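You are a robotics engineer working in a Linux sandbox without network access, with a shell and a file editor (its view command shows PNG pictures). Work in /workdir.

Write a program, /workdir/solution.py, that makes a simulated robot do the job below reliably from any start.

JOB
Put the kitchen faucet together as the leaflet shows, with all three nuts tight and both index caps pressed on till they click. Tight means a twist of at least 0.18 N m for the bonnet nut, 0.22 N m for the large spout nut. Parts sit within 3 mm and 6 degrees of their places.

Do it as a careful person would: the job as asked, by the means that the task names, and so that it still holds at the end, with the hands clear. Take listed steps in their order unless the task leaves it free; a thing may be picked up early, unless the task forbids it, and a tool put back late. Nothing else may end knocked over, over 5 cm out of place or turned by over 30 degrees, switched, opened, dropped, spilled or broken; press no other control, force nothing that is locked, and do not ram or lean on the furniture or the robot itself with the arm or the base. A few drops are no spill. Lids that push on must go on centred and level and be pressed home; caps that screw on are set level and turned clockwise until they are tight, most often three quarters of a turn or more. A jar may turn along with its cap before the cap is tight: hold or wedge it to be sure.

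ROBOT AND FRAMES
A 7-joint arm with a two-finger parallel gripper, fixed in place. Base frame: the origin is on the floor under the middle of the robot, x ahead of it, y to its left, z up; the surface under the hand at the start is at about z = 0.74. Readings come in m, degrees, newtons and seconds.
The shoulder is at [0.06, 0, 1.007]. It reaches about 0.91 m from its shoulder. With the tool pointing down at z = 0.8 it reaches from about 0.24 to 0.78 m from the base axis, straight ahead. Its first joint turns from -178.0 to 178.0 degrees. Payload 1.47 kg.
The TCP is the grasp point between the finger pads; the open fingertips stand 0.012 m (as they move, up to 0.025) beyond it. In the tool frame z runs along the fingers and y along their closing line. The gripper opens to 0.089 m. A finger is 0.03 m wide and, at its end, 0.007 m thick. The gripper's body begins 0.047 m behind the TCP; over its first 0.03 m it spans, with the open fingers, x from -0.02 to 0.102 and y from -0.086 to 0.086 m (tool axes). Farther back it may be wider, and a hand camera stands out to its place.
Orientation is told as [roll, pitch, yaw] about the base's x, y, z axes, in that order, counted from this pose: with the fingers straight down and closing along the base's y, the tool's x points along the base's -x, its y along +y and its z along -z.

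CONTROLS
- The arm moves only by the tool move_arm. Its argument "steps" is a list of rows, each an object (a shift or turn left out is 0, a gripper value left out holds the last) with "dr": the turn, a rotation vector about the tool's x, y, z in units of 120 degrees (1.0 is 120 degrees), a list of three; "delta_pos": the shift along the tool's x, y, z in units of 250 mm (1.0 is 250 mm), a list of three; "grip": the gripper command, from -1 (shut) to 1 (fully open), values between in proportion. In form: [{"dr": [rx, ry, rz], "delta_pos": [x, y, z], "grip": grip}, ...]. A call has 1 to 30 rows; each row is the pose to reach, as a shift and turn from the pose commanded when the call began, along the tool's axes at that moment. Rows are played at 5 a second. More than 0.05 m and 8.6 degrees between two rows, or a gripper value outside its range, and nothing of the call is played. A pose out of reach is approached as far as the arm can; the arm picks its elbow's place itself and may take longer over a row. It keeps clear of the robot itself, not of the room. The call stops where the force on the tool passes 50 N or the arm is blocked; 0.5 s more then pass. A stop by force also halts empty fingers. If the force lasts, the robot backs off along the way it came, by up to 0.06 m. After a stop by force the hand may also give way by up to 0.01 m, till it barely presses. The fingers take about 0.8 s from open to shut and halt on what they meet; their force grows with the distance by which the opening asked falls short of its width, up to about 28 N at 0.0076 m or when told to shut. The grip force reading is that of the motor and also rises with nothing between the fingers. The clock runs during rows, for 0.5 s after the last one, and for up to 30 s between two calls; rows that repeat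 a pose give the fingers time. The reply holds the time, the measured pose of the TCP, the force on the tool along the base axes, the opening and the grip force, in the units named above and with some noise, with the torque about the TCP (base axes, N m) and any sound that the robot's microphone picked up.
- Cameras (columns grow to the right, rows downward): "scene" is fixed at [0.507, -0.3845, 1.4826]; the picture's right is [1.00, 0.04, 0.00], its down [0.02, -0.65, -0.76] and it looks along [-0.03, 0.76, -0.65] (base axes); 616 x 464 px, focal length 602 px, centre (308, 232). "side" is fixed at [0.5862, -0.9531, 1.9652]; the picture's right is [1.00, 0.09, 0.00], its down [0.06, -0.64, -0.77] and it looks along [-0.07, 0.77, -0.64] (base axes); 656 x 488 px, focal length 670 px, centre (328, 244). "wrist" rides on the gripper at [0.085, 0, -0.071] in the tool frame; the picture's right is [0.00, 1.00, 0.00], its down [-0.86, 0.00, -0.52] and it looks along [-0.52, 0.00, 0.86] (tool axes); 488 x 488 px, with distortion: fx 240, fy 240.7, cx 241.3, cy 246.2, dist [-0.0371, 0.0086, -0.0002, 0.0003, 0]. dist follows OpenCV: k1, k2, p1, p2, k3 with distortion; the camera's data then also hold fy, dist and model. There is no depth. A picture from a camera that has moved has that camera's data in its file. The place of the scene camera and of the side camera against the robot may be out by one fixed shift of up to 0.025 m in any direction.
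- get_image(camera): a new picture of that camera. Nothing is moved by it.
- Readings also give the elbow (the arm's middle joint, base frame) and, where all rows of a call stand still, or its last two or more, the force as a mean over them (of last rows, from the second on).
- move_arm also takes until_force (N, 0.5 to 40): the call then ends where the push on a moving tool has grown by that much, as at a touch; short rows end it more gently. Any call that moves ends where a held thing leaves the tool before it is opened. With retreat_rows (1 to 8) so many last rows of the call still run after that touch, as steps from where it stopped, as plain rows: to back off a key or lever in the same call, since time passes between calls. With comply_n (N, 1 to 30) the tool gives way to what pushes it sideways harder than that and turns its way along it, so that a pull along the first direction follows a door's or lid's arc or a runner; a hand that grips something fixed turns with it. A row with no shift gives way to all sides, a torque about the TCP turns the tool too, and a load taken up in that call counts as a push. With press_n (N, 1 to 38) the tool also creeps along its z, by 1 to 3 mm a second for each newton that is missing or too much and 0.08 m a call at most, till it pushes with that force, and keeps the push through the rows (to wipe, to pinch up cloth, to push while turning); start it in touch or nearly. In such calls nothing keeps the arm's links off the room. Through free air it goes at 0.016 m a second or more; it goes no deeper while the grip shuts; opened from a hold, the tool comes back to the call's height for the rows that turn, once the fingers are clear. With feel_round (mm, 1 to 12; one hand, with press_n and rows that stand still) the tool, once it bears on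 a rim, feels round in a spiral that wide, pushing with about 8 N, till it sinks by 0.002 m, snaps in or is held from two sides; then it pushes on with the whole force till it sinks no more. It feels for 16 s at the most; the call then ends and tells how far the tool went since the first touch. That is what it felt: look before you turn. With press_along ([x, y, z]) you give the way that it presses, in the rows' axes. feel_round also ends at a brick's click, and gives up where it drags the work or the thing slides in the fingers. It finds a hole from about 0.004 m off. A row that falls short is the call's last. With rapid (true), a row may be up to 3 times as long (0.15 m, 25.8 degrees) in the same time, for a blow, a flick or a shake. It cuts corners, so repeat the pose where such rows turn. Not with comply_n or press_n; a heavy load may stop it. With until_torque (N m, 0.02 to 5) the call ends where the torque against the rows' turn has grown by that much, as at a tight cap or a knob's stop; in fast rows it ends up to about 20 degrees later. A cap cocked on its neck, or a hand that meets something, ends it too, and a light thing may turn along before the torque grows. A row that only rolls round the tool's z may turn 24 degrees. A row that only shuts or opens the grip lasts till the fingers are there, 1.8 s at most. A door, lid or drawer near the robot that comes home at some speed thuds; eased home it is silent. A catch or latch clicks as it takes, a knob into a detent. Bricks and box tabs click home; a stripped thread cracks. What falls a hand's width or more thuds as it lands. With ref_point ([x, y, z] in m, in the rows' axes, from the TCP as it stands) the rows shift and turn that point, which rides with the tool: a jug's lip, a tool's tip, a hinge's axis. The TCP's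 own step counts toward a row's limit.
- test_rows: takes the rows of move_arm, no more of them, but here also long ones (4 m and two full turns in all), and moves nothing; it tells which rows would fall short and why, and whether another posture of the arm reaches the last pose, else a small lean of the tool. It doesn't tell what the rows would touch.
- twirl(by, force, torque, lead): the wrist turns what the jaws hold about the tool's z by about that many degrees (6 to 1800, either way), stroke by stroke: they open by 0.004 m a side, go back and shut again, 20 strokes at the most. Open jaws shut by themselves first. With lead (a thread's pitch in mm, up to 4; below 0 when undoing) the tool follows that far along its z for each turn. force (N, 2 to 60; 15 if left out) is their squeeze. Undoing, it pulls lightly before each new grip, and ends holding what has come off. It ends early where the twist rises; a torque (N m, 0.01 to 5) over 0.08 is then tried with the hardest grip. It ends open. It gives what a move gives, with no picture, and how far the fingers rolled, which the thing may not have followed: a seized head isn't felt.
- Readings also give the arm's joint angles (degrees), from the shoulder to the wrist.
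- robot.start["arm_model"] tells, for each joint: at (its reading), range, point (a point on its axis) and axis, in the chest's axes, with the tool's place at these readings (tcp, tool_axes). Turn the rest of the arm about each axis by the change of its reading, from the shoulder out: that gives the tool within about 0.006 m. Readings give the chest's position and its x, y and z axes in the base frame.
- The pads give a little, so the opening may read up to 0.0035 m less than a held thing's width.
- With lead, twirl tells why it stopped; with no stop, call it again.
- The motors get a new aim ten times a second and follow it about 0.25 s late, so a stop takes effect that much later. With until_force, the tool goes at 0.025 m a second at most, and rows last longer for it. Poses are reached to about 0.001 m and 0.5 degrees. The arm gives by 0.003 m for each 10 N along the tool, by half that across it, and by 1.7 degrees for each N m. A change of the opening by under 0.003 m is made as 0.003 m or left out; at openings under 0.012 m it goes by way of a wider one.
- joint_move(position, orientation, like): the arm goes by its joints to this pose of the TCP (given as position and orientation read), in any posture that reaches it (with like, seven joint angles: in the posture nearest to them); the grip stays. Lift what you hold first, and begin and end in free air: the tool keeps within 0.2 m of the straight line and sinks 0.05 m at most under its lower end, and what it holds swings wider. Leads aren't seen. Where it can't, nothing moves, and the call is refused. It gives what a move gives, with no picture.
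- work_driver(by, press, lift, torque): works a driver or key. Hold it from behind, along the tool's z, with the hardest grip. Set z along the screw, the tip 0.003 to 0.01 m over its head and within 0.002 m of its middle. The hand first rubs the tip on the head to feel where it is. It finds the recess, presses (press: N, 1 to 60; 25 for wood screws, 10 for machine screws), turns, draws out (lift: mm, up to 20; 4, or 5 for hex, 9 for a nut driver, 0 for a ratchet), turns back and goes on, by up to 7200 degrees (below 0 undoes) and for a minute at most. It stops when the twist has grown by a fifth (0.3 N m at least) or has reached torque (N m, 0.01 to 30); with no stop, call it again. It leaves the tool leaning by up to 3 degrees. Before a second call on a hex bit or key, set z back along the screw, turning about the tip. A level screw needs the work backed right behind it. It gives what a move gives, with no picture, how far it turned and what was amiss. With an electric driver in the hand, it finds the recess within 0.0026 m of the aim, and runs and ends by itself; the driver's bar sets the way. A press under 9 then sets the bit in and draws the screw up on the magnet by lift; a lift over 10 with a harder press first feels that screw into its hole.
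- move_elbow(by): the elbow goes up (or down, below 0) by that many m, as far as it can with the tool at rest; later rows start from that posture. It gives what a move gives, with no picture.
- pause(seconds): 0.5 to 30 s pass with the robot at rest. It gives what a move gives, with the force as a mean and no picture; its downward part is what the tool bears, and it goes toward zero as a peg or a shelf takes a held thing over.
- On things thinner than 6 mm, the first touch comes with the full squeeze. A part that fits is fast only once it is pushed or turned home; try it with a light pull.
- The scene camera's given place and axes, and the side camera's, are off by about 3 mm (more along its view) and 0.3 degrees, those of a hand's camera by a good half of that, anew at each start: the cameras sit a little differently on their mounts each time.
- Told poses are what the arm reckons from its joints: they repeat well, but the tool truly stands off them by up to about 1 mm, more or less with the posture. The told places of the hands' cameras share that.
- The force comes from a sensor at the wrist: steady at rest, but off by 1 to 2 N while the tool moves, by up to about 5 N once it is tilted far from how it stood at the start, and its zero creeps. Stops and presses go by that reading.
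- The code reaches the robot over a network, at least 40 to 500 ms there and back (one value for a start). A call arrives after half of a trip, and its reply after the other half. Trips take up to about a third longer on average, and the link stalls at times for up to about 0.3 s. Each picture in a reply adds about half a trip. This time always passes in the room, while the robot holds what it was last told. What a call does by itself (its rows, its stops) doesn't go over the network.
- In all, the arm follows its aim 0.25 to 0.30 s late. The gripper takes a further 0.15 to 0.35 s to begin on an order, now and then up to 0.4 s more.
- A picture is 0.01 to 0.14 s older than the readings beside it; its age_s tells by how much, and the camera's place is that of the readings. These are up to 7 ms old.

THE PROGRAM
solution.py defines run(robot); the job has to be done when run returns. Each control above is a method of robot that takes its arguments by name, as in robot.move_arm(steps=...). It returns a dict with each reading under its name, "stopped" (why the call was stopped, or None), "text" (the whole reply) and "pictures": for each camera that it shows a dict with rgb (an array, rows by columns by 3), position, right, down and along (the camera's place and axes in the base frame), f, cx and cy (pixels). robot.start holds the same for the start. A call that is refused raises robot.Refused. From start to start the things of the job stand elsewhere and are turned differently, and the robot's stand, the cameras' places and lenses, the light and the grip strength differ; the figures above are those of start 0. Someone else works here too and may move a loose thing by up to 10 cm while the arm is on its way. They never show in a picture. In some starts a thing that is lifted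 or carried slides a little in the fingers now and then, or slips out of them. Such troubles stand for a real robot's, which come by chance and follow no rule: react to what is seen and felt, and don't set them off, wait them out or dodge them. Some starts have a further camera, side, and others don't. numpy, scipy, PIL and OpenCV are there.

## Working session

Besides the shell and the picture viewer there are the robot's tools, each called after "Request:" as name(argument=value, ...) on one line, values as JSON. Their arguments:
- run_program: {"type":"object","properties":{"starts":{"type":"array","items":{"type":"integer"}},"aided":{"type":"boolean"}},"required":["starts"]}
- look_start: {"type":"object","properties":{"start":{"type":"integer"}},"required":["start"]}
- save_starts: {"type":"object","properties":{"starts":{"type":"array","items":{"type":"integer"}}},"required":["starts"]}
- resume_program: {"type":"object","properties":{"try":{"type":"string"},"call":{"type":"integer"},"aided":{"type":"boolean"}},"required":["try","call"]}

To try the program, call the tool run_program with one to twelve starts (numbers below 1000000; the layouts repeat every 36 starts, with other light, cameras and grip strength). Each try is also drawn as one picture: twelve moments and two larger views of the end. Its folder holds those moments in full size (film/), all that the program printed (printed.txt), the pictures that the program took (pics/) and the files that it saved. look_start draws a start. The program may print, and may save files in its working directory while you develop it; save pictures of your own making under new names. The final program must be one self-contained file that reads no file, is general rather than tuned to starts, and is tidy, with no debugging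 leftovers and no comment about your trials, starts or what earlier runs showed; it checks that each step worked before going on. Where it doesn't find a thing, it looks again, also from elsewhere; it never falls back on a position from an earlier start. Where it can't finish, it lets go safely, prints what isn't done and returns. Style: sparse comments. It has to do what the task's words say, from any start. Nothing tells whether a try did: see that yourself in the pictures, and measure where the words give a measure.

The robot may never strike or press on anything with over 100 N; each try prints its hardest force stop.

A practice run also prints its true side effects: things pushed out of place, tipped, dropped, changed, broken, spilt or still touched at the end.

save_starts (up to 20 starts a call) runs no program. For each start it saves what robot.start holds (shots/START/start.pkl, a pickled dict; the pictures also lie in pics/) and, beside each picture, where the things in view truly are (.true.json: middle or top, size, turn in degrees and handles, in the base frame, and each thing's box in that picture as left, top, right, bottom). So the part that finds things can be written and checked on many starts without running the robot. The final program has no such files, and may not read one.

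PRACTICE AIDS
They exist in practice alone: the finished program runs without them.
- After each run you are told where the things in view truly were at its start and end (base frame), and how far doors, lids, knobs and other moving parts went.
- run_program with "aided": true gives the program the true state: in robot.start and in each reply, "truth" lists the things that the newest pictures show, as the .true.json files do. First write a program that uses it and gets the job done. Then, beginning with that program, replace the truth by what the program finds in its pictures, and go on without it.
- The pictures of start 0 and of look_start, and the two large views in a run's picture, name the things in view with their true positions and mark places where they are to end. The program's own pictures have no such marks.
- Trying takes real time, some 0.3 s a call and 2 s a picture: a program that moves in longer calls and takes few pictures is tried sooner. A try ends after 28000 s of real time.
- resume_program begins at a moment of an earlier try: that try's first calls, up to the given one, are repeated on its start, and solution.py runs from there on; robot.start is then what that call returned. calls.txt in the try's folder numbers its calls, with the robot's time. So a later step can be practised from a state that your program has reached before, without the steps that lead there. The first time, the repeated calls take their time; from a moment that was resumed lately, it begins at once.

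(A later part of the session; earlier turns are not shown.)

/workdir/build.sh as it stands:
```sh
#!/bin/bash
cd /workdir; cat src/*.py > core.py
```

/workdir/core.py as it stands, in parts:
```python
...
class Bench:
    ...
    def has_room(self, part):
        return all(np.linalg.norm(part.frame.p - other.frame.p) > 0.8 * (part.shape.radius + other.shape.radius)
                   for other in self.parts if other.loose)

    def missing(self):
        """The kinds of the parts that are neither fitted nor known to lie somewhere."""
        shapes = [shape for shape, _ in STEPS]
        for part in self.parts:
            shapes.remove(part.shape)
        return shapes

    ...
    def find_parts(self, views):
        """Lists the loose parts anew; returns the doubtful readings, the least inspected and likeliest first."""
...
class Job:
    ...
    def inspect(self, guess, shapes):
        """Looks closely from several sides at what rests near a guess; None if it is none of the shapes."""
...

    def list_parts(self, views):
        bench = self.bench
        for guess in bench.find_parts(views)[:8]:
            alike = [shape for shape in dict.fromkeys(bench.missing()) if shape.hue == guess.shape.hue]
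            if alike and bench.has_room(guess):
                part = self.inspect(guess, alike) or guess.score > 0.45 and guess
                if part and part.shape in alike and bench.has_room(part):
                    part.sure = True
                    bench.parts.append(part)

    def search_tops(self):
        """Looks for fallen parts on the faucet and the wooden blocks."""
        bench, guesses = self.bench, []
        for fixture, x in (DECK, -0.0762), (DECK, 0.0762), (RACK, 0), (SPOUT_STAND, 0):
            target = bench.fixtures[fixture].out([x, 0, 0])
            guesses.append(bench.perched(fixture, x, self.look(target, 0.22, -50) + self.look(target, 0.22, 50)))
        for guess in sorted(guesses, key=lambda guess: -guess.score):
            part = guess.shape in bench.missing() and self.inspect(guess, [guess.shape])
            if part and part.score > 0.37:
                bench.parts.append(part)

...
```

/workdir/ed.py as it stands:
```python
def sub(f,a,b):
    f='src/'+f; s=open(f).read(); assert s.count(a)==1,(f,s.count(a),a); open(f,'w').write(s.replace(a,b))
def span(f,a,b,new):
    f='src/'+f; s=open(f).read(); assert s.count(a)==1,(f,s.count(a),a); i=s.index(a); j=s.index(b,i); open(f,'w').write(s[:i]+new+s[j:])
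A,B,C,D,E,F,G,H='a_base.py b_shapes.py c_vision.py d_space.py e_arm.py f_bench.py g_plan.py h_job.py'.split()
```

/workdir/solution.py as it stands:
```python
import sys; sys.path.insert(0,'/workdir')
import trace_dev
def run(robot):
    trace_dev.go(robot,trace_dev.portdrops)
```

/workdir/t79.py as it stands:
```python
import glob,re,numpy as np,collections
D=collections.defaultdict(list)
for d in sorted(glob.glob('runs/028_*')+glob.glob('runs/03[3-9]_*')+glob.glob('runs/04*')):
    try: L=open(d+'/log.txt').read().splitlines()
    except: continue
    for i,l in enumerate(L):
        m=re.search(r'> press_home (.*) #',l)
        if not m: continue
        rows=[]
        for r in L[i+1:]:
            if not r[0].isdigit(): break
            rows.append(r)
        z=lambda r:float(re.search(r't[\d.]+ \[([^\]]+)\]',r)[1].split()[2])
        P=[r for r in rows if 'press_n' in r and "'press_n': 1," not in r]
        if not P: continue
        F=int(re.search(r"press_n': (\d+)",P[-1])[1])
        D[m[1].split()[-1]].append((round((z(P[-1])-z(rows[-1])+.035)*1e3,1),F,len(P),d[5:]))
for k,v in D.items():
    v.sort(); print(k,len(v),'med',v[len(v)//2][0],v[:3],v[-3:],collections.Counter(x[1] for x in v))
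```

```bash
cd /workdir; cat > /tmp/e4.py <<'EOF'
from ed import *
span(H,"    def list_parts(self, views):","    def search_tops(","""    def list_parts(self, views):
        bench, false_leads = self.bench, 0
        for guess in bench.find_parts(views):
            alike = [shape for shape in dict.fromkeys(bench.missing()) if shape.hue == guess.shape.hue]
            if alike and bench.has_room(guess) and false_leads < 5:
                part = self.inspect(guess, alike) or guess.score > 0.45 and guess
                if part and part.shape in alike and bench.has_room(part):
                    part.sure = True
                    bench.parts.append(part)
                else:
                    false_leads += 1

""")
EOF
PYTHONPATH=/workdir python3 /tmp/e4.py; ./build.sh; cp wrapper_dev.py solution.py; cat solution.py; python3 -c "import trace_dev"; diff -r src tmp/src_bak_5
```

```text
import sys; sys.path.insert(0,'/workdir')
import trace_dev
def run(robot):
    trace_dev.go(robot)
diff -r src/f_bench.py tmp/src_bak_5/f_bench.py
73,78d72
<     def floor(self, point):
<         """The height of the table, or of what stands on it, under a point."""
<         column = np.linspace(point, np.r_[point[:2], self.level], 200)
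<         inside = np.min([solid.distance(column) for solid in self.tall_solids()], axis=0) < 0
<         return column[inside.argmax() or -1, 2]
< 
199,200c193
<         floor = self.floor(point)
<         found = [self.reading(shape, rest_frames(shape, (0, shape.side_lean, 180)[way], point, floor), views)
---
>         found = [self.reading(shape, rest_frames(shape, (0, shape.side_lean, 180)[way], point, self.level), views)
207c200
<             return self.reading(shape, rest_frames(shape, tilt, point, self.floor(point)), views).frame
---
>             return self.reading(shape, rest_frames(shape, tilt, point, self.level), views).frame
231,240d223
< 
<     def strays(self):
<         return [shape for shape in dict.fromkeys(self.missing()) if shape in self.fallen]
< 
<     def perched(self, fixture, x, views):
<         """The likeliest reading of a strayed part on top of a fixture, about that place along it."""
<         frame = self.fixtures[fixture]
<         points = frame.out(grid(0.0762, 0.0127) + [x, 0, 0.065])
<         over = fixture.solids(frame)[0].distance(points * [1, 1, 0] + UP * (self.level + 0.01)) < 0
<         return max((self.best_reading(self.strays(), point, views) for point in points[over]), key=lambda part: part.score)
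diff -r src/g_plan.py tmp/src_bak_5/g_plan.py
213,214c213
<         slides = fine and not aim.port and (part.way != UPRIGHT or part.shape.height < 0.03)
<         shoves = (0.008, -0.008, 0.016, -0.016, 0.023, -0.023) if slides else ()
---
>         shoves = (0.008, -0.008, 0.016, -0.016, 0.023, -0.023) if fine and (part.way != UPRIGHT or part.shape.height < 0.03) else ()
241c240
<             way, above = way_out(space, pose, max(self.bench.level + CRUISE - lowest, 0.045))
---
>             way, above = way_out(space, pose, self.bench.level + CRUISE - lowest)
diff -r src/h_job.py tmp/src_bak_5/h_job.py
15c15
<         self.todo, self.misses, self.groping = list(STEPS), 0, False
---
>         self.todo, self.misses = list(STEPS), 0
178,179c178,179
<         bench, false_leads = self.bench, 0
<         for guess in bench.find_parts(views):
---
>         bench = self.bench
>         for guess in bench.find_parts(views)[:8]:
181c181
<             if alike and bench.has_room(guess) and false_leads < 5:
---
>             if alike and bench.has_room(guess):
186,198d185
<                 else:
<                     false_leads += 1
< 
<     def search_tops(self):
<         """Looks for fallen parts on the faucet and the wooden blocks."""
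<         bench, guesses = self.bench, []
<         for fixture, x in (DECK, -0.0762), (DECK, 0.0762), (RACK, 0), (SPOUT_STAND, 0):
<             target = bench.fixtures[fixture].out([x, 0, 0])
<             guesses.append(bench.perched(fixture, x, self.look(target, 0.22, -50) + self.look(target, 0.22, 50)))
<         for guess in sorted(guesses, key=lambda guess: -guess.score):
<             part = guess.shape in bench.missing() and self.inspect(guess, [guess.shape])
<             if part and part.score > 0.37:
<                 bench.parts.append(part)
209,210d195
<         if self.groping and self.bench.strays():
<             self.search_tops()
311,312d295
<         if slid and slid.axis @ frame.axis < 0.99:
<             raise Failed(f'the {shape.name} has shifted in the fingers')
417c400
<         if proud < -0.007 or not caught:
---
>         if proud < -0.007:
419c402
<         if proud > 0.003:
---
>         if proud > 0.003 or not caught:
548,552d530
<         self.groping = shape in bench.strays() and not self.groping
<         if self.groping:
<             # It may have dropped right onto its port; the next step feels for it there.
<             bench.parts.append(self.plan.seated(shape, port))
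<             return bench.parts[-1]
554a533,536
>             if shape in bench.fallen and self.misses % 3 == 2:
>                 # It may have dropped right onto its port; the next step feels for it there.
>                 bench.parts.append(self.plan.seated(shape, port))
>                 return bench.parts[-1]
```

Request:
run_program(starts=[263,264,265,266,267,268,269,270,271,272,273,274], aided=true)

```text
start 263: the program ran to its end; ended at 1497 s after 746 calls; force stops 0; side effects: none; picture: runs/040_start263/film.png
truly, at the start (base frame, m): hot cartridge middle [0.342, 0.465, 0.777], turned 72.0 degrees; faucet knob middle [0.192, 0.549, 0.752], turned 88.0 degrees; cold cartridge middle [0.435, 0.305, 0.777], turned 161.0 degrees; faucet knob middle [0.546, 0.233, 0.752], turned 102.0 degrees; spout bushing middle [0.504, 0.333, 0.756], turned 103.0 degrees; gooseneck spout middle [0.71, 0.172, 0.852], turned -45.0 degrees; bonnet nut middle [0.388, 0.356, 0.752], turned -121.0 degrees; hot index cap middle [0.39, 0.259, 0.747], turned -42.0 degrees; bonnet nut middle [0.638, 0.215, 0.752], turned -53.0 degrees; cold index cap middle [0.839, 0.238, 0.747], turned 75.0 degrees; large spout nut middle [0.618, 0.094, 0.751], turned -62.0 degrees
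truly, at the end (base frame, m): hot cartridge middle [0.469, 0.472, 0.831], turned 63.0 degrees; faucet knob middle [0.612, 0.328, 0.845], turned 43.0 degrees; cold cartridge middle [0.613, 0.328, 0.831], turned 155.0 degrees; faucet knob middle [0.469, 0.471, 0.845], turned 126.0 degrees; spout bushing middle [0.541, 0.4, 0.812], turned 99.0 degrees; gooseneck spout middle [0.5, 0.358, 0.904], turned -45.0 degrees; bonnet nut middle [0.469, 0.471, 0.821], turned -117.0 degrees; hot index cap middle [0.469, 0.472, 0.865], turned -28.0 degrees; bonnet nut middle [0.613, 0.328, 0.821], turned 162.0 degrees; cold index cap middle [0.613, 0.328, 0.865], turned 165.0 degrees; large spout nut middle [0.541, 0.399, 0.82], turned -126.0 degrees
truly, parts that move: vise jaw slides from 0 (shut) to 33 (open) mm: 0 at the start, 0 to 0 on the way, 0 at the end; vise crank turns from 0 (shut) to 1980 (open) degrees: 0 at the start, 0 to 0 on the way, 0 at the end
height -0.9 -> 0.8183
calls 746 time 1497 cpu 59 pics 66 {'base.47': 0.66, 'insp.28': 0.55, 'again.18': 0.5, 'still.22': 0.45, 'spout.36': 0.55}

start 264: the program ran to its end; ended at 1425 s after 774 calls; force stops 0; side effects: none; picture: runs/040_start264/film.png
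truly, at the start (base frame, m): hot cartridge middle [0.392, 0.445, 0.777], turned 77.0 degrees; faucet knob middle [0.278, 0.504, 0.752], turned -120.0 degrees; cold cartridge middle [0.211, 0.565, 0.777], turned 26.0 degrees; faucet knob middle [0.665, 0.236, 0.752], turned -155.0 degrees; spout bushing middle [0.463, 0.39, 0.756], turned -33.0 degrees; gooseneck spout middle [0.745, 0.207, 0.852], turned -45.0 degrees; bonnet nut middle [0.407, 0.535, 0.752], turned -72.0 degrees; hot index cap middle [0.457, 0.692, 0.747], turned -95.0 degrees; bonnet nut middle [0.624, 0.153, 0.752], turned -172.0 degrees; cold index cap middle [0.592, 0.286, 0.747], turned -166.0 degrees; large spout nut middle [0.539, 0.244, 0.751], turned 41.0 degrees
truly, at the end (base frame, m): hot cartridge middle [0.505, 0.507, 0.831], turned 68.0 degrees; faucet knob middle [0.504, 0.507, 0.845], turned -136.0 degrees; cold cartridge middle [0.648, 0.363, 0.831], turned -22.0 degrees; faucet knob middle [0.648, 0.363, 0.845], turned 164.0 degrees; spout bushing middle [0.576, 0.435, 0.812], turned -38.0 degrees; gooseneck spout middle [0.536, 0.392, 0.904], turned -44.0 degrees; bonnet nut middle [0.505, 0.507, 0.821], turned -176.0 degrees; hot index cap middle [0.505, 0.507, 0.865], turned -111.0 degrees; bonnet nut middle [0.648, 0.363, 0.821], turned -129.0 degrees; cold index cap middle [0.648, 0.363, 0.865], turned -149.0 degrees; large spout nut middle [0.576, 0.435, 0.82], turned 127.0 degrees
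truly, parts that move: vise jaw slides from 0 (shut) to 33 (open) mm: 0 at the start, 0 to 0 on the way, 0 at the end
height -0.4 -> 0.8184
Trouble: the large nut slipped out of the fingers [#444 insert].
calls 774 time 1425 cpu 55 pics 81 {'base.47': 0.8, 'insp.28': 0.56, 'again.18': 0.52, 'still.22': 0.52, 'spout.36': 0.6}

start 265: the program ran to its end; ended at 1357 s after 733 calls; force stops 0; side effects: none; picture: runs/040_start265/film.png
truly, at the start (base frame, m): hot cartridge middle [0.508, 0.239, 0.777], turned -71.0 degrees; faucet knob middle [0.354, 0.602, 0.752], turned -17.0 degrees; cold cartridge middle [0.364, 0.35, 0.777], turned 141.0 degrees; faucet knob middle [0.376, 0.194, 0.752], turned 44.0 degrees; spout bushing middle [0.261, 0.593, 0.756], turned 79.0 degrees; gooseneck spout middle [0.71, 0.101, 0.852], turned -45.0 degrees; bonnet nut middle [0.232, 0.393, 0.752], turned 167.0 degrees; hot index cap middle [0.292, 0.346, 0.747], turned -65.0 degrees; bonnet nut middle [0.549, 0.128, 0.752], turned 132.0 degrees; cold index cap middle [0.492, 0.146, 0.747], turned 152.0 degrees; large spout nut middle [0.704, 0.215, 0.751], turned -45.0 degrees
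truly, at the end (base frame, m): hot cartridge middle [0.469, 0.401, 0.831], turned -53.0 degrees; faucet knob middle [0.613, 0.257, 0.845], turned -57.0 degrees; cold cartridge middle [0.613, 0.257, 0.831], turned 119.0 degrees; faucet knob middle [0.469, 0.4, 0.845], turned 53.0 degrees; spout bushing middle [0.54, 0.328, 0.812], turned 34.0 degrees; gooseneck spout middle [0.499, 0.287, 0.904], turned -45.0 degrees; bonnet nut middle [0.469, 0.401, 0.821], turned 122.0 degrees; hot index cap middle [0.469, 0.401, 0.865], turned -75.0 degrees; bonnet nut middle [0.613, 0.257, 0.821], turned 101.0 degrees; cold index cap middle [0.613, 0.257, 0.865], turned 162.0 degrees; large spout nut middle [0.541, 0.329, 0.82], turned 3.0 degrees
truly, parts that move: vise jaw slides from 0 (shut) to 33 (open) mm: 0 at the start, 0 to 0 on the way, 0 at the end; vise crank turns from 0 (shut) to 1980 (open) degrees: 0 at the start, 0 to 0 on the way, 0 at the end
height -0.7 -> 0.8178
SLID bonnet nut #145 [ 0. -0.  3.] -0.0
SLID spout #701 [-11.4   0.    6.6] 0.0
calls 733 time 1357 cpu 47 pics 67 {'base.47': 0.74, 'insp.28': 0.61, 'again.18': 0.45, 'still.22': 0.45, 'spout.36': 0.56}

start 266: the program ran to its end; ended at 1373 s after 815 calls; force stops 0; side effects: none; picture: runs/040_start266/film.png
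truly, at the start (base frame, m): hot cartridge middle [0.504, 0.449, 0.777], turned 11.0 degrees; faucet knob middle [0.312, 0.319, 0.752], turned -155.0 degrees; cold cartridge middle [0.526, 0.391, 0.777], turned 133.0 degrees; faucet knob middle [0.613, 0.086, 0.752], turned -64.0 degrees; spout bushing middle [0.722, 0.03, 0.756], turned 16.0 degrees; gooseneck spout middle [0.816, -0.005, 0.852], turned -45.0 degrees; bonnet nut middle [0.441, 0.154, 0.752], turned 53.0 degrees; hot index cap middle [0.258, 0.352, 0.747], turned 133.0 degrees; bonnet nut middle [0.437, 0.265, 0.752], turned 70.0 degrees; cold index cap middle [0.651, -0.035, 0.747], turned 87.0 degrees; large spout nut middle [0.55, 0.181, 0.751], turned 30.0 degrees
truly, at the end (base frame, m): hot cartridge middle [0.575, 0.294, 0.831], turned -6.0 degrees; faucet knob middle [0.719, 0.151, 0.845], turned 162.0 degrees; cold cartridge middle [0.719, 0.151, 0.831], turned 98.0 degrees; faucet knob middle [0.575, 0.295, 0.845], turned -39.0 degrees; spout bushing middle [0.647, 0.222, 0.812], turned 22.0 degrees; gooseneck spout middle [0.604, 0.182, 0.904], turned -46.0 degrees; bonnet nut middle [0.719, 0.151, 0.821], turned 29.0 degrees; hot index cap middle [0.575, 0.294, 0.865], turned 98.0 degrees; bonnet nut middle [0.575, 0.295, 0.821], turned 105.0 degrees; cold index cap middle [0.719, 0.151, 0.865], turned 115.0 degrees; large spout nut middle [0.647, 0.223, 0.82], turned 50.0 degrees
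truly, parts that move: vise jaw slides from 0 (shut) to 33 (open) mm: 0 at the start, 0 to 0 on the way, 0 at the end
height 0.1 -> 0.8190
Trouble: the bonnet nut is not under the fingers [#136 still_there].
Trouble: the cold cap slipped out of the fingers [#683 pick].
Trouble: the cold cap is not where it was [#730 fetch].
calls 815 time 1373 cpu 84 pics 100 {'base.47': 0.7, 'insp.28': 0.58, 'again.18': 0.36, 'still.22': 0.39, 'spout.36': 0.63}

start 267: the program ran to its end; ended at 1344 s after 731 calls; force stops 0; side effects: none; picture: runs/040_start267/film.png
truly, at the start (base frame, m): hot cartridge middle [0.373, 0.365, 0.777], turned -141.0 degrees; faucet knob middle [0.194, 0.585, 0.752], turned -143.0 degrees; cold cartridge middle [0.214, 0.4, 0.777], turned 22.0 degrees; faucet knob middle [0.581, 0.154, 0.752], turned 114.0 degrees; spout bushing middle [0.301, 0.424, 0.756], turned 146.0 degrees; gooseneck spout middle [0.674, 0.137, 0.852], turned -45.0 degrees; bonnet nut middle [0.469, 0.226, 0.752], turned -164.0 degrees; hot index cap middle [0.27, 0.374, 0.747], turned -167.0 degrees; bonnet nut middle [0.416, 0.316, 0.752], turned -61.0 degrees; cold index cap middle [0.555, 0.089, 0.747], turned -53.0 degrees; large spout nut middle [0.307, 0.328, 0.751], turned -55.0 degrees; faucet leaflet middle [0.6, 0.505, 0.873], turned -45.0 degrees
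truly, at the end (base frame, m): hot cartridge middle [0.434, 0.436, 0.831], turned -140.0 degrees; faucet knob middle [0.433, 0.436, 0.845], turned -169.0 degrees; cold cartridge middle [0.578, 0.292, 0.831], turned -17.0 degrees; faucet knob middle [0.577, 0.292, 0.845], turned 129.0 degrees; spout bushing middle [0.505, 0.364, 0.812], turned 119.0 degrees; gooseneck spout middle [0.464, 0.322, 0.904], turned -45.0 degrees; bonnet nut middle [0.577, 0.292, 0.821], turned 165.0 degrees; hot index cap middle [0.434, 0.436, 0.865], turned 177.0 degrees; bonnet nut middle [0.434, 0.436, 0.821], turned -55.0 degrees; cold index cap middle [0.578, 0.292, 0.865], turned -69.0 degrees; large spout nut middle [0.506, 0.364, 0.82], turned -112.0 degrees
truly, parts that move: vise jaw slides from 0 (shut) to 33 (open) mm: 0 at the start, 0 to 0 on the way, 0 at the end; vise crank turns from 0 (shut) to 1980 (open) degrees: 0 at the start, 0 to 0 on the way, 0 at the end
height -0.9 -> 0.8183
calls 731 time 1344 cpu 52 pics 68 {'base.47': 0.69, 'insp.28': 0.56, 'again.18': 0.39, 'still.22': 0.36, 'spout.36': 0.54}

start 268: the program ran to its end; ended at 1255 s after 697 calls; force stops 0; side effects: none; picture: runs/040_start268/film.png
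truly, at the start (base frame, m): hot cartridge middle [0.355, 0.5, 0.777], turned 138.0 degrees; faucet knob middle [0.198, 0.334, 0.752], turned -58.0 degrees; cold cartridge middle [0.392, 0.264, 0.777], turned -54.0 degrees; faucet knob middle [0.491, 0.033, 0.752], turned -24.0 degrees; spout bushing middle [0.313, 0.316, 0.756], turned 62.0 degrees; gooseneck spout middle [0.71, 0.031, 0.852], turned -45.0 degrees; bonnet nut middle [0.508, 0.159, 0.752], turned -25.0 degrees; hot index cap middle [0.398, 0.406, 0.747], turned -12.0 degrees; bonnet nut middle [0.614, 0.051, 0.752], turned -106.0 degrees; cold index cap middle [0.376, 0.183, 0.747], turned 128.0 degrees; large spout nut middle [0.426, 0.142, 0.751], turned -121.0 degrees; faucet leaflet middle [0.655, 0.371, 0.873], turned -45.0 degrees
truly, at the end (base frame, m): hot cartridge middle [0.469, 0.33, 0.831], turned 120.0 degrees; faucet knob middle [0.469, 0.33, 0.845], turned -84.0 degrees; cold cartridge middle [0.613, 0.186, 0.831], turned -54.0 degrees; faucet knob middle [0.613, 0.186, 0.845], turned -10.0 degrees; spout bushing middle [0.541, 0.258, 0.812], turned 49.0 degrees; gooseneck spout middle [0.499, 0.216, 0.904], turned -45.0 degrees; bonnet nut middle [0.469, 0.33, 0.821], turned -64.0 degrees; hot index cap middle [0.469, 0.33, 0.865], turned -88.0 degrees; bonnet nut middle [0.613, 0.186, 0.821], turned -25.0 degrees; cold index cap middle [0.613, 0.186, 0.865], turned 112.0 degrees; large spout nut middle [0.541, 0.258, 0.82], turned -123.0 degrees
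truly, parts that move: vise jaw slides from 0 (shut) to 33 (open) mm: 0 at the start, 0 to 0 on the way, 0 at the end
height 0.2 -> 0.8186
calls 697 time 1254 cpu 37 pics 59 {'base.47': 0.83, 'again.18': 0.7, 'still.22': 0.53, 'spout.36': 0.69}

start 269: the program ran to its end; ended at 1143 s after 699 calls; force stops 0; side effects: none; picture: runs/040_start269/film.png
truly, at the start (base frame, m): hot cartridge middle [0.386, 0.418, 0.777], turned 85.0 degrees; faucet knob middle [0.425, 0.522, 0.752], turned 21.0 degrees; cold cartridge middle [0.472, 0.596, 0.777], turned -67.0 degrees; faucet knob middle [0.853, 0.103, 0.752], turned -36.0 degrees; spout bushing middle [0.419, 0.359, 0.756], turned 20.0 degrees; gooseneck spout middle [0.745, 0.137, 0.852], turned -45.0 degrees; bonnet nut middle [0.498, 0.276, 0.752], turned -70.0 degrees; hot index cap middle [0.529, 0.324, 0.747], turned -161.0 degrees; bonnet nut middle [0.568, 0.191, 0.752], turned -45.0 degrees; cold index cap middle [0.702, 0.174, 0.747], turned 26.0 degrees; large spout nut middle [0.628, 0.076, 0.751], turned -141.0 degrees
truly, at the end (base frame, m): hot cartridge middle [0.504, 0.436, 0.831], turned 71.0 degrees; faucet knob middle [0.504, 0.436, 0.845], turned -64.0 degrees; cold cartridge middle [0.648, 0.293, 0.831], turned -97.0 degrees; faucet knob middle [0.648, 0.292, 0.845], turned -76.0 degrees; spout bushing middle [0.576, 0.364, 0.812], turned -9.0 degrees; gooseneck spout middle [0.536, 0.321, 0.904], turned -43.0 degrees; bonnet nut middle [0.505, 0.436, 0.821], turned -59.0 degrees; hot index cap middle [0.504, 0.436, 0.865], turned -160.0 degrees; bonnet nut middle [0.648, 0.292, 0.821], turned -76.0 degrees; cold index cap middle [0.648, 0.293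, 0.865], turned 58.0 degrees; large spout nut middle [0.576, 0.364, 0.82], turned -175.0 degrees
truly, parts that move: vise jaw slides from 0 (shut) to 33 (open) mm: 0 at the start, 0 to 0 on the way, 0 at the end; vise crank turns from 0 (shut) to 1980 (open) degrees: 0 at the start, 0 to 0 on the way, 0 at the end
height -0.5 -> 0.8181
calls 699 time 1143 cpu 51 pics 59 {'base.47': 0.73, 'again.18': 0.53, 'still.22': 0.39, 'spout.36': 0.62}

start 270: the program ran to its end; ended at 1499 s after 711 calls; force stops 0; side effects: none; picture: runs/040_start270/film.png
truly, at the start (base frame, m): hot cartridge middle [0.346, 0.471, 0.777], turned 1.0 degrees; faucet knob middle [0.441, 0.315, 0.752], turned -112.0 degrees; cold cartridge middle [0.492, 0.406, 0.777], turned 40.0 degrees; faucet knob middle [0.76, 0.093, 0.752], turned -43.0 degrees; spout bushing middle [0.553, 0.311, 0.756], turned 111.0 degrees; gooseneck spout middle [0.851, 0.101, 0.852], turned -45.0 degrees; bonnet nut middle [0.573, 0.488, 0.752], turned 91.0 degrees; hot index cap middle [0.586, 0.149, 0.747], turned 174.0 degrees; bonnet nut middle [0.535, 0.213, 0.752], turned -77.0 degrees; cold index cap middle [0.862, 0.015, 0.747], turned 165.0 degrees; large spout nut middle [0.62, 0.234, 0.751], turned -112.0 degrees
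truly, at the end (base frame, m): hot cartridge middle [0.611, 0.401, 0.831], turned -20.0 degrees; faucet knob middle [0.61, 0.4, 0.845], turned -110.0 degrees; cold cartridge middle [0.754, 0.257, 0.831], turned 11.0 degrees; faucet knob middle [0.754, 0.257, 0.845], turned 53.0 degrees; spout bushing middle [0.682, 0.328, 0.812], turned 102.0 degrees; gooseneck spout middle [0.641, 0.287, 0.904], turned -45.0 degrees; bonnet nut middle [0.611, 0.401, 0.821], turned -7.0 degrees; hot index cap middle [0.611, 0.401, 0.865], turned -165.0 degrees; bonnet nut middle [0.754, 0.257, 0.821], turned -81.0 degrees; cold index cap middle [0.754, 0.257, 0.865], turned 150.0 degrees; large spout nut middle [0.682, 0.329, 0.82], turned -122.0 degrees
truly, parts that move: vise jaw slides from 0 (shut) to 33 (open) mm: 0 at the start, 0 to 0 on the way, 0 at the end
height -2.2 -> 0.8156
calls 711 time 1499 cpu 43 pics 61 {'base.47': 0.77, 'again.18': 0.55, 'still.22': 0.46, 'spout.36': 0.59}

start 271: the program ran to its end; ended at 1342 s after 758 calls; force stops 0; side effects: none; picture: runs/040_start271/film.png
truly, at the start (base frame, m): hot cartridge middle [0.51, 0.206, 0.777], turned -80.0 degrees; faucet knob middle [0.379, 0.554, 0.752], turned -168.0 degrees; cold cartridge middle [0.493, 0.271, 0.777], turned 114.0 degrees; faucet knob middle [0.807, 0.169, 0.752], turned 31.0 degrees; spout bushing middle [0.408, 0.247, 0.756], turned -75.0 degrees; gooseneck spout middle [0.816, 0.066, 0.852], turned -45.0 degrees; bonnet nut middle [0.395, 0.343, 0.752], turned -28.0 degrees; hot index cap middle [0.331, 0.308, 0.747], turned -53.0 degrees; bonnet nut middle [0.757, 0.106, 0.752], turned 131.0 degrees; cold index cap middle [0.581, 0.243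, 0.747], turned -124.0 degrees; large spout nut middle [0.628, 0.096, 0.751], turned -159.0 degrees
truly, at the end (base frame, m): hot cartridge middle [0.575, 0.365, 0.831], turned -71.0 degrees; faucet knob middle [0.575, 0.365, 0.845], turned 161.0 degrees; cold cartridge middle [0.719, 0.221, 0.831], turned 96.0 degrees; faucet knob middle [0.719, 0.221, 0.845], turned 65.0 degrees; spout bushing middle [0.647, 0.294, 0.812], turned -83.0 degrees; gooseneck spout middle [0.605, 0.251, 0.904], turned -45.0 degrees; bonnet nut middle [0.575, 0.365, 0.821], turned -67.0 degrees; hot index cap middle [0.575, 0.365, 0.865], turned -62.0 degrees; bonnet nut middle [0.719, 0.221, 0.821], turned 155.0 degrees; cold index cap middle [0.719, 0.221, 0.865], turned -150.0 degrees; large spout nut middle [0.647, 0.293, 0.82], turned -125.0 degrees
truly, parts that move: vise jaw slides from 0 (shut) to 33 (open) mm: 0 at the start, 0 to 0 on the way, 0 at the end; vise crank turns from 0 (shut) to 1980 (open) degrees: 0 at the start, 0 to 0 on the way, 0 at the end
height -0.7 -> 0.8178
Trouble: the bonnet nut slipped out of the fingers [#128 pick].
calls 758 time 1342 cpu 55 pics 75 {'base.47': 0.73, 'again.18': 0.55, 'still.22': 0.44, 'insp.28': 0.65, 'spout.36': 0.62}

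start 272: the program ran to its end; ended at 1176 s after 701 calls; force stops 0; side effects: none; picture: runs/040_start272/film.png
truly, at the start (base frame, m): hot cartridge middle [0.346, 0.467, 0.777], turned 15.0 degrees; faucet knob middle [0.481, 0.408, 0.752], turned -163.0 degrees; cold cartridge middle [0.484, 0.624, 0.777], turned -44.0 degrees; faucet knob middle [0.743, 0.158, 0.752], turned -43.0 degrees; spout bushing middle [0.385, 0.359, 0.756], turned -27.0 degrees; gooseneck spout middle [0.816, 0.137, 0.852], turned -45.0 degrees; bonnet nut middle [0.56, 0.275, 0.752], turned 179.0 degrees; hot index cap middle [0.536, 0.379, 0.747], turned 168.0 degrees; bonnet nut middle [0.453, 0.307, 0.752], turned -83.0 degrees; cold index cap middle [0.625, 0.25, 0.747], turned 83.0 degrees; large spout nut middle [0.636, 0.173, 0.751], turned -140.0 degrees
truly, at the end (base frame, m): hot cartridge middle [0.575, 0.436, 0.831], turned -2.0 degrees; faucet knob middle [0.575, 0.436, 0.845], turned -177.0 degrees; cold cartridge middle [0.719, 0.292, 0.831], turned -77.0 degrees; faucet knob middle [0.72, 0.292, 0.845], turned -34.0 degrees; spout bushing middle [0.647, 0.364, 0.812], turned -41.0 degrees; gooseneck spout middle [0.606, 0.322, 0.904], turned -45.0 degrees; bonnet nut middle [0.575, 0.436, 0.821], turned 176.0 degrees; hot index cap middle [0.575, 0.436, 0.865], turned -167.0 degrees; bonnet nut middle [0.719, 0.292, 0.821], turned -140.0 degrees; cold index cap middle [0.719, 0.292, 0.865], turned 111.0 degrees; large spout nut middle [0.647, 0.364, 0.82], turned -119.0 degrees
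truly, parts that move: vise jaw slides from 0 (shut) to 33 (open) mm: 0 at the start, 0 to 0 on the way, 0 at the end
height -0.1 -> 0.8185
calls 701 time 1176 cpu 51 pics 59 {'base.47': 0.81, 'again.18': 0.67, 'still.22': 0.42, 'spout.36': 0.65}

start 273: the program ran to its end; ended at 1482 s after 760 calls; force stops 0; side effects: none; picture: runs/040_start273/film.png
truly, at the start (base frame, m): hot cartridge middle [0.601, 0.421, 0.777], turned -18.0 degrees; faucet knob middle [0.629, 0.251, 0.752], turned 156.0 degrees; cold cartridge middle [0.502, 0.227, 0.777], turned -34.0 degrees; faucet knob middle [0.445, -0.206, 0.752], turned -154.0 degrees; spout bushing middle [0.52, 0.119, 0.756], turned -5.0 degrees; gooseneck spout middle [0.574, -0.23, 0.852], turned -90.0 degrees; bonnet nut middle [0.467, 0.31, 0.752], turned -134.0 degrees; hot index cap middle [0.474, 0.056, 0.747], turned 162.0 degrees; bonnet nut middle [0.713, -0.195, 0.752], turned -20.0 degrees; cold index cap middle [0.562, -0.166, 0.747], turned 160.0 degrees; large spout nut middle [0.442, -0.002, 0.751], turned -176.0 degrees
truly, at the end (base frame, m): hot cartridge middle [0.615, 0.152, 0.831], turned -44.0 degrees; faucet knob middle [0.615, 0.151, 0.845], turned 111.0 degrees; cold cartridge middle [0.615, -0.052, 0.831], turned -71.0 degrees; faucet knob middle [0.615, -0.052, 0.845], turned -113.0 degrees; spout bushing middle [0.615, 0.05, 0.812], turned 1.0 degrees; gooseneck spout middle [0.556, 0.05, 0.904], turned -89.0 degrees; bonnet nut middle [0.615, 0.152, 0.821], turned -148.0 degrees; hot index cap middle [0.615, 0.152, 0.865], turned 160.0 degrees; bonnet nut middle [0.615, -0.052, 0.821], turned -50.0 degrees; cold index cap middle [0.615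, -0.052, 0.865], turned -175.0 degrees; large spout nut middle [0.615, 0.05, 0.82], turned -146.0 degrees
truly, parts that move: vise jaw slides from 0 (shut) to 33 (open) mm: 0 at the start, 0 to 0 on the way, 0 at the end; vise crank turns from 0 (shut) to 1980 (open) degrees: 0 at the start, 0 to 0 on the way, 0 at the end
height -0.7 -> 0.8175
Trouble: the large nut slipped out of the fingers [#452 pick].
SLID hot cap #685 [0. 0. 4.] -0.0
calls 760 time 1482 cpu 56 pics 78 {'base.47': 0.71, 'insp.28': 0.39, 'again.18': 0.52, 'still.22': 0.34, 'spout.36': 0.54}

start 274: the program ran to its end; ended at 1308 s after 723 calls; force stops 0; side effects: none; picture: runs/040_start274/film.png
truly, at the start (base frame, m): hot cartridge middle [0.233, 0.675, 0.777], turned 118.0 degrees; faucet knob middle [0.097, 0.591, 0.752], turned 71.0 degrees; cold cartridge middle [0.217, 0.485, 0.777], turned 115.0 degrees; faucet knob middle [0.623, 0.434, 0.752], turned -65.0 degrees; spout bushing middle [0.421, 0.391, 0.756], turned 8.0 degrees; gooseneck spout middle [0.73, 0.474, 0.852], turned 0.0 degrees; bonnet nut middle [0.261, 0.374, 0.752], turned -80.0 degrees; hot index cap middle [0.346, 0.393, 0.747], turned 18.0 degrees; bonnet nut middle [0.501, 0.344, 0.752], turned 94.0 degrees; cold index cap middle [0.686, 0.447, 0.747], turned 1.0 degrees; large spout nut middle [0.514, 0.436, 0.751], turned -93.0 degrees; faucet leaflet middle [0.486, 0.684, 0.873], turned 2.0 degrees
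truly, at the end (base frame, m): faucet knob middle [0.348, 0.515, 0.845], turned 41.0 degrees; cold cartridge middle [0.552, 0.515, 0.831], turned 89.0 degrees; faucet knob middle [0.551, 0.516, 0.845], turned -118.0 degrees; spout bushing middle [0.45, 0.515, 0.812], turned 14.0 degrees; gooseneck spout middle [0.45, 0.456, 0.904], turned 0.0 degrees; bonnet nut middle [0.348, 0.515, 0.821], turned -103.0 degrees; hot index cap middle [0.348, 0.515, 0.865], turned 28.0 degrees; bonnet nut middle [0.551, 0.515, 0.821], turned 62.0 degrees; cold index cap middle [0.552, 0.515, 0.865], turned -13.0 degrees; large spout nut middle [0.45, 0.515, 0.82], turned -146.0 degrees
truly, parts that move: vise jaw slides from 0 (shut) to 33 (open) mm: 0 at the start, 0 to 0 on the way, 0 at the end; vise crank turns from 0 (shut) to 1980 (open) degrees: 0 at the start, 0 to 0 on the way, 0 at the end
height -0.0 -> 0.8188
calls 723 time 1308 cpu 53 pics 63 {'base.47': 0.71, 'insp.28': 0.57, 'again.18': 0.48, 'still.22': 0.34, 'spout.36': 0.63}
```

```bash
cd /workdir; grep -h "^height" runs/03[3-9]*/printed.txt runs/040*/printed.txt | awk '{print $4}' | sort | uniq -c | awk '{printf "%s:%s ",$2,$1}'; echo; grep -n -m3 -B6 -A3 "press_n" runs/040_start270/log.txt | head -24 | cut -c1-250; python3 t79.py; cat t80.py
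```

```text
0.8156:1 0.8167:1 0.8172:1 0.8173:1 0.8174:1 0.8175:3 0.8176:1 0.8177:2 0.8178:4 0.8179:3 0.8180:7 0.8181:11 0.8182:3 0.8183:4 0.8184:6 0.8185:6 0.8186:4 0.8188:2 0.8189:1 0.8190:1 0.8194:1 
29-27 move_arm 10 {} t62.7 [0.601  0.377  0.8873] [  0.   40.  148.1] F [-1.3 -1.7 -0.1] T [ 0.18 -0.16  0.23] w 0.0887 None []
30-28 get_image {'camera': 'wrist'}
31-29 move_arm 1 {} t65.8 [0.6012 0.3769 0.8873] [  0.   39.9 148.1] F [-1.3 -1.8  0. ] T [ 0.2  -0.14  0.23] w 0.0187 None []
32-30 move_arm 15 {} t69.8 [0.6095 0.3991 0.8736] [  -0.1   -0.1 -150. ] F [ 0.  -0.4 -0.1] T [0.06 0.   0.01] w 0.0187 None []
33-31 move_arm 3 {'until_force': 6} t72.0 [0.6082 0.4003 0.8506] [   0.    -0.1 -150. ] F [ 0.  -0.3  0. ] T [0.05 0.01 0.  ] w 0.0187 None []
34-32 move_arm 2 {'until_force': 3} t74.0 [0.6085 0.3998 0.8411] [   0.     0.4 -150. ] F [0.  0.  0.3] T [ 0.06 -0.02  0.01] w 0.0184 stopped in row 2: the force on the tool changed by as much as was asked; the commanded pose now lies on the row's l
35:33 move_arm 8 {'press_n': 4} t76.6 [0.6085 0.3998 0.841 ] [   0.1    0.4 -150.1] F [-2.  -1.4  4.2] T [-0.01  0.   -0.01] w 0.0187 None []
36-34 move_arm 3 {} t78.2 [0.6081 0.4001 0.8747] [   0.1    0.  -150. ] F [-0.1  0.   0.1] T [ 0.   -0.02  0.  ] w 0.0187 None []
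37-  > clear_ways #34 t78
38-  > assemble hot cartridge hot #34 t78
--
57-46 move_arm 13 {} t114.8 [0.5921 0.4043 0.8963] [  -0.4    0.2 -143. ] F [-0.1 -0.3 -0.5] T [ 0.05 -0.02  0.  ] w 0.0082 None []
58-47 move_arm 1 {} t116.0 [0.608  0.4001 0.8967] [   0.1    0.2 -143.9] F [ 0.1 -0.4 -0.2] T [0.06 0.02 0.01] w 0.0082 None []
59-48 get_image {'camera': 'wrist'}
60-        > sink #48 t116
61-49 move_arm 2 {'until_force': 6} t118.6 [0.6076 0.4001 0.8854] [   0.1    0.1 -143.9] F [ 0.1 -0.5 -0.6] T [0.07 0.01 0.  ] w 0.0082 None []
62-50 move_arm 3 {'until_force': 2.5} t120.4 [0.6084 0.3995 0.8777] [   0.1    0.2 -143.9] F [0.4 0.3 0.2] T [ 0.03 -0.03 -0.01] w 0.0082 stopped in row 2: the force on the tool changed by as much as was asked; the commanded pose now lies on the row'
63:51 move_arm 10 {'press_n': 26, 'feel_round': 3} t132.8 [0.6075 0.4007 0.8569] [   1.5    0.7 -144. ] F [ 0.1 -1.   0.8] T [ 0.15 -0.04  0.02] w 0.0082 stopped in row 10: it sank and bears again, or is held from two sides; the commanded pose is now
64-        > release #51 t133
65-52 move_arm 1 {} t134.4 [0.6075 0.4007 0.8568] [   1.5    0.7 -144. ] F [ 0.1 -0.7 -0.2] T [0.11 0.02 0.01] w 0.0235 None []
66-53 move_arm 3 {} t136.0 [0.6078 0.4007 0.907 ] [  -0.1    0.6 -144. ] F [ 0.  -0.3 -0.1] T [0.05 0.   0.  ] w 0.0235 None []
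67-    > press_home hot cartridge #53 t136
68-54 move_arm 1 {} t137.7 [0.6077 0.4009 0.9067] [  -0.1    0.6 -144. ] F [-0.1 -0.1  0. ] T [ 0.01 -0.01  0.  ] w 0.0 None []
69-55 move_arm 1 {} t139.0 [0.6086 0.4001 0.9212] [  -0.1    0.  -149.8] F [ 0.2 -0.2 -0.1] T [ 0.04  0.04 -0.01] w 0.0 None []
cartridge 155 med -0.2 [(-51.4, 16, 1, '039_start206'), (-51.3, 16, 1, '039_start209'), (-51.2, 16, 1, '039_start206')] [(0.9, 26, 2, '033_start214'), (0.9, 26, 2, '039_start211'), (1.4, 26, 2, '033_start218')] Counter({26: 150, 16: 5})
bushing 68 med -0.1 [(-1.5, 16, 1, '035_start248'), (-1.5, 16, 1, '035_start251'), (-1.3, 16, 1, '034_start237')] [(1.0, 16, 1, '028_start208'), (1.3, 16, 1, '040_start266'), (1.8, 16, 1, '035_start242')] Counter({16: 68})
knob 141 med -0.2 [(-25.1, 16, 1, '039_start208'), (-24.9, 16, 1, '039_start208'), (-24.8, 16, 1, '039_start208')] [(1.3, 16, 1, '034_start235'), (1.4, 16, 1, '033_start218'), (1.4, 16, 1, '040_start272')] Counter({16: 141})
cap 141 med -0.6 [(-4.7, 38, 3, '039_start211'), (-4.6, 38, 3, '039_start211'), (-4.4, 38, 3, '039_start211')] [(0.8, 26, 2, '034_start236'), (0.9, 16, 1, '028_start206'), (2.0, 38, 3, '039_start213')] Counter({26: 92, 16: 38, 38: 11})
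import glob,re,numpy as np,collections
out=collections.defaultdict(list)
for d in sorted(glob.glob('runs/028_*')+glob.glob('runs/03[3-9]_*')+glob.glob('runs/04*')):
    L=open(d+'/log.txt').read().splitlines()
    for i,l in enumerate(L):
        m=re.search(r'> tighten (.*) #',l)
        if not m: continue
        rows=[]
        for r in L[i+1:]:
            if '> assemble' in r or '!' in r: break
            rows.append(r)
        n=sum('until_torque' in r for r in rows); pt=sum('pull_tight' in r for r in rows); pauses=sum(' pause ' in r for r in rows)
        W=[float(re.search(r' w ([\d.]+)',r)[1]) for r in rows if 'until_torque' in r]
        tz=[float(re.search(r' T \[([^\]]+)\]',r)[1].split()[2]) for r in rows if ' pause ' in r]
        out[m[1]].append((n,pt,(pauses-1)//4,round(min(W)*1e3,1),round(max(W)*1e3,1),round(np.convolve(np.array(tz[1:])-tz[0],np.ones(8)/8,'valid').__abs__().max(),2),d[5:]))
for k,v in out.items():
    print(k,len(v))
    for j,nm in enumerate('strokes pulls steps wmin wmax tz'.split()): s=sorted(v,key=lambda x:x[j]); print('  ',nm,[x[j] for x in s[:3]],s[len(s)//2][j],[x[j] for x in s[-3:]],s[0][-1],s[-1][-1])
```

```bash
cd /workdir; ./build.sh; cp core.py solution.py; cp core.py tmp/solution_v2.py; cp -r src tmp/src_bak_6; python3 -m pyflakes solution.py 2>&1 | head; python3 -c "import solution"; grep -nE "open\(|truth|pickle|import " solution.py; grep -n "#" solution.py; awk 'length>145' solution.py | wc -l; wc -l solution.py
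```

```text
python3.13: No module named pyflakes
2:import copy
3:import functools
4:import itertools
6:import cv2
7:import numpy as np
8:from scipy.ndimage import map_coordinates, maximum_filter
9:from scipy.optimize import least_squares
10:from scipy.spatial.transform import Rotation
89:# ---------------------------------------------------------------- shapes
90:# outline(eye) gives the edges seen from a point, as points and steps along them.
271:# ---------------------------------------------------------------- pictures
509:# ---------------------------------------------------------------- free space
510:# A hand pose for planning is (x, y, z, azimuth, tilt); the closing line stays level.
676:# ---------------------------------------------------------------- the arm
766:# ---------------------------------------------------------------- what lies where
1028:# ---------------------------------------------------------------- choosing grasps
1353:# ---------------------------------------------------------------- the job
1371:    # ------------------------------------------------------------ moving
1410:    # ------------------------------------------------------------ looking
1592:    # ------------------------------------------------------------ handling
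1736:            # A load that has slid down in the fingers bottoms out early.
1832:    # ------------------------------------------------------------ the spout
1883:    # ------------------------------------------------------------ the steps
1900:            # It may have dropped right onto its port; the next step feels for it there.
0
1984 solution.py
```

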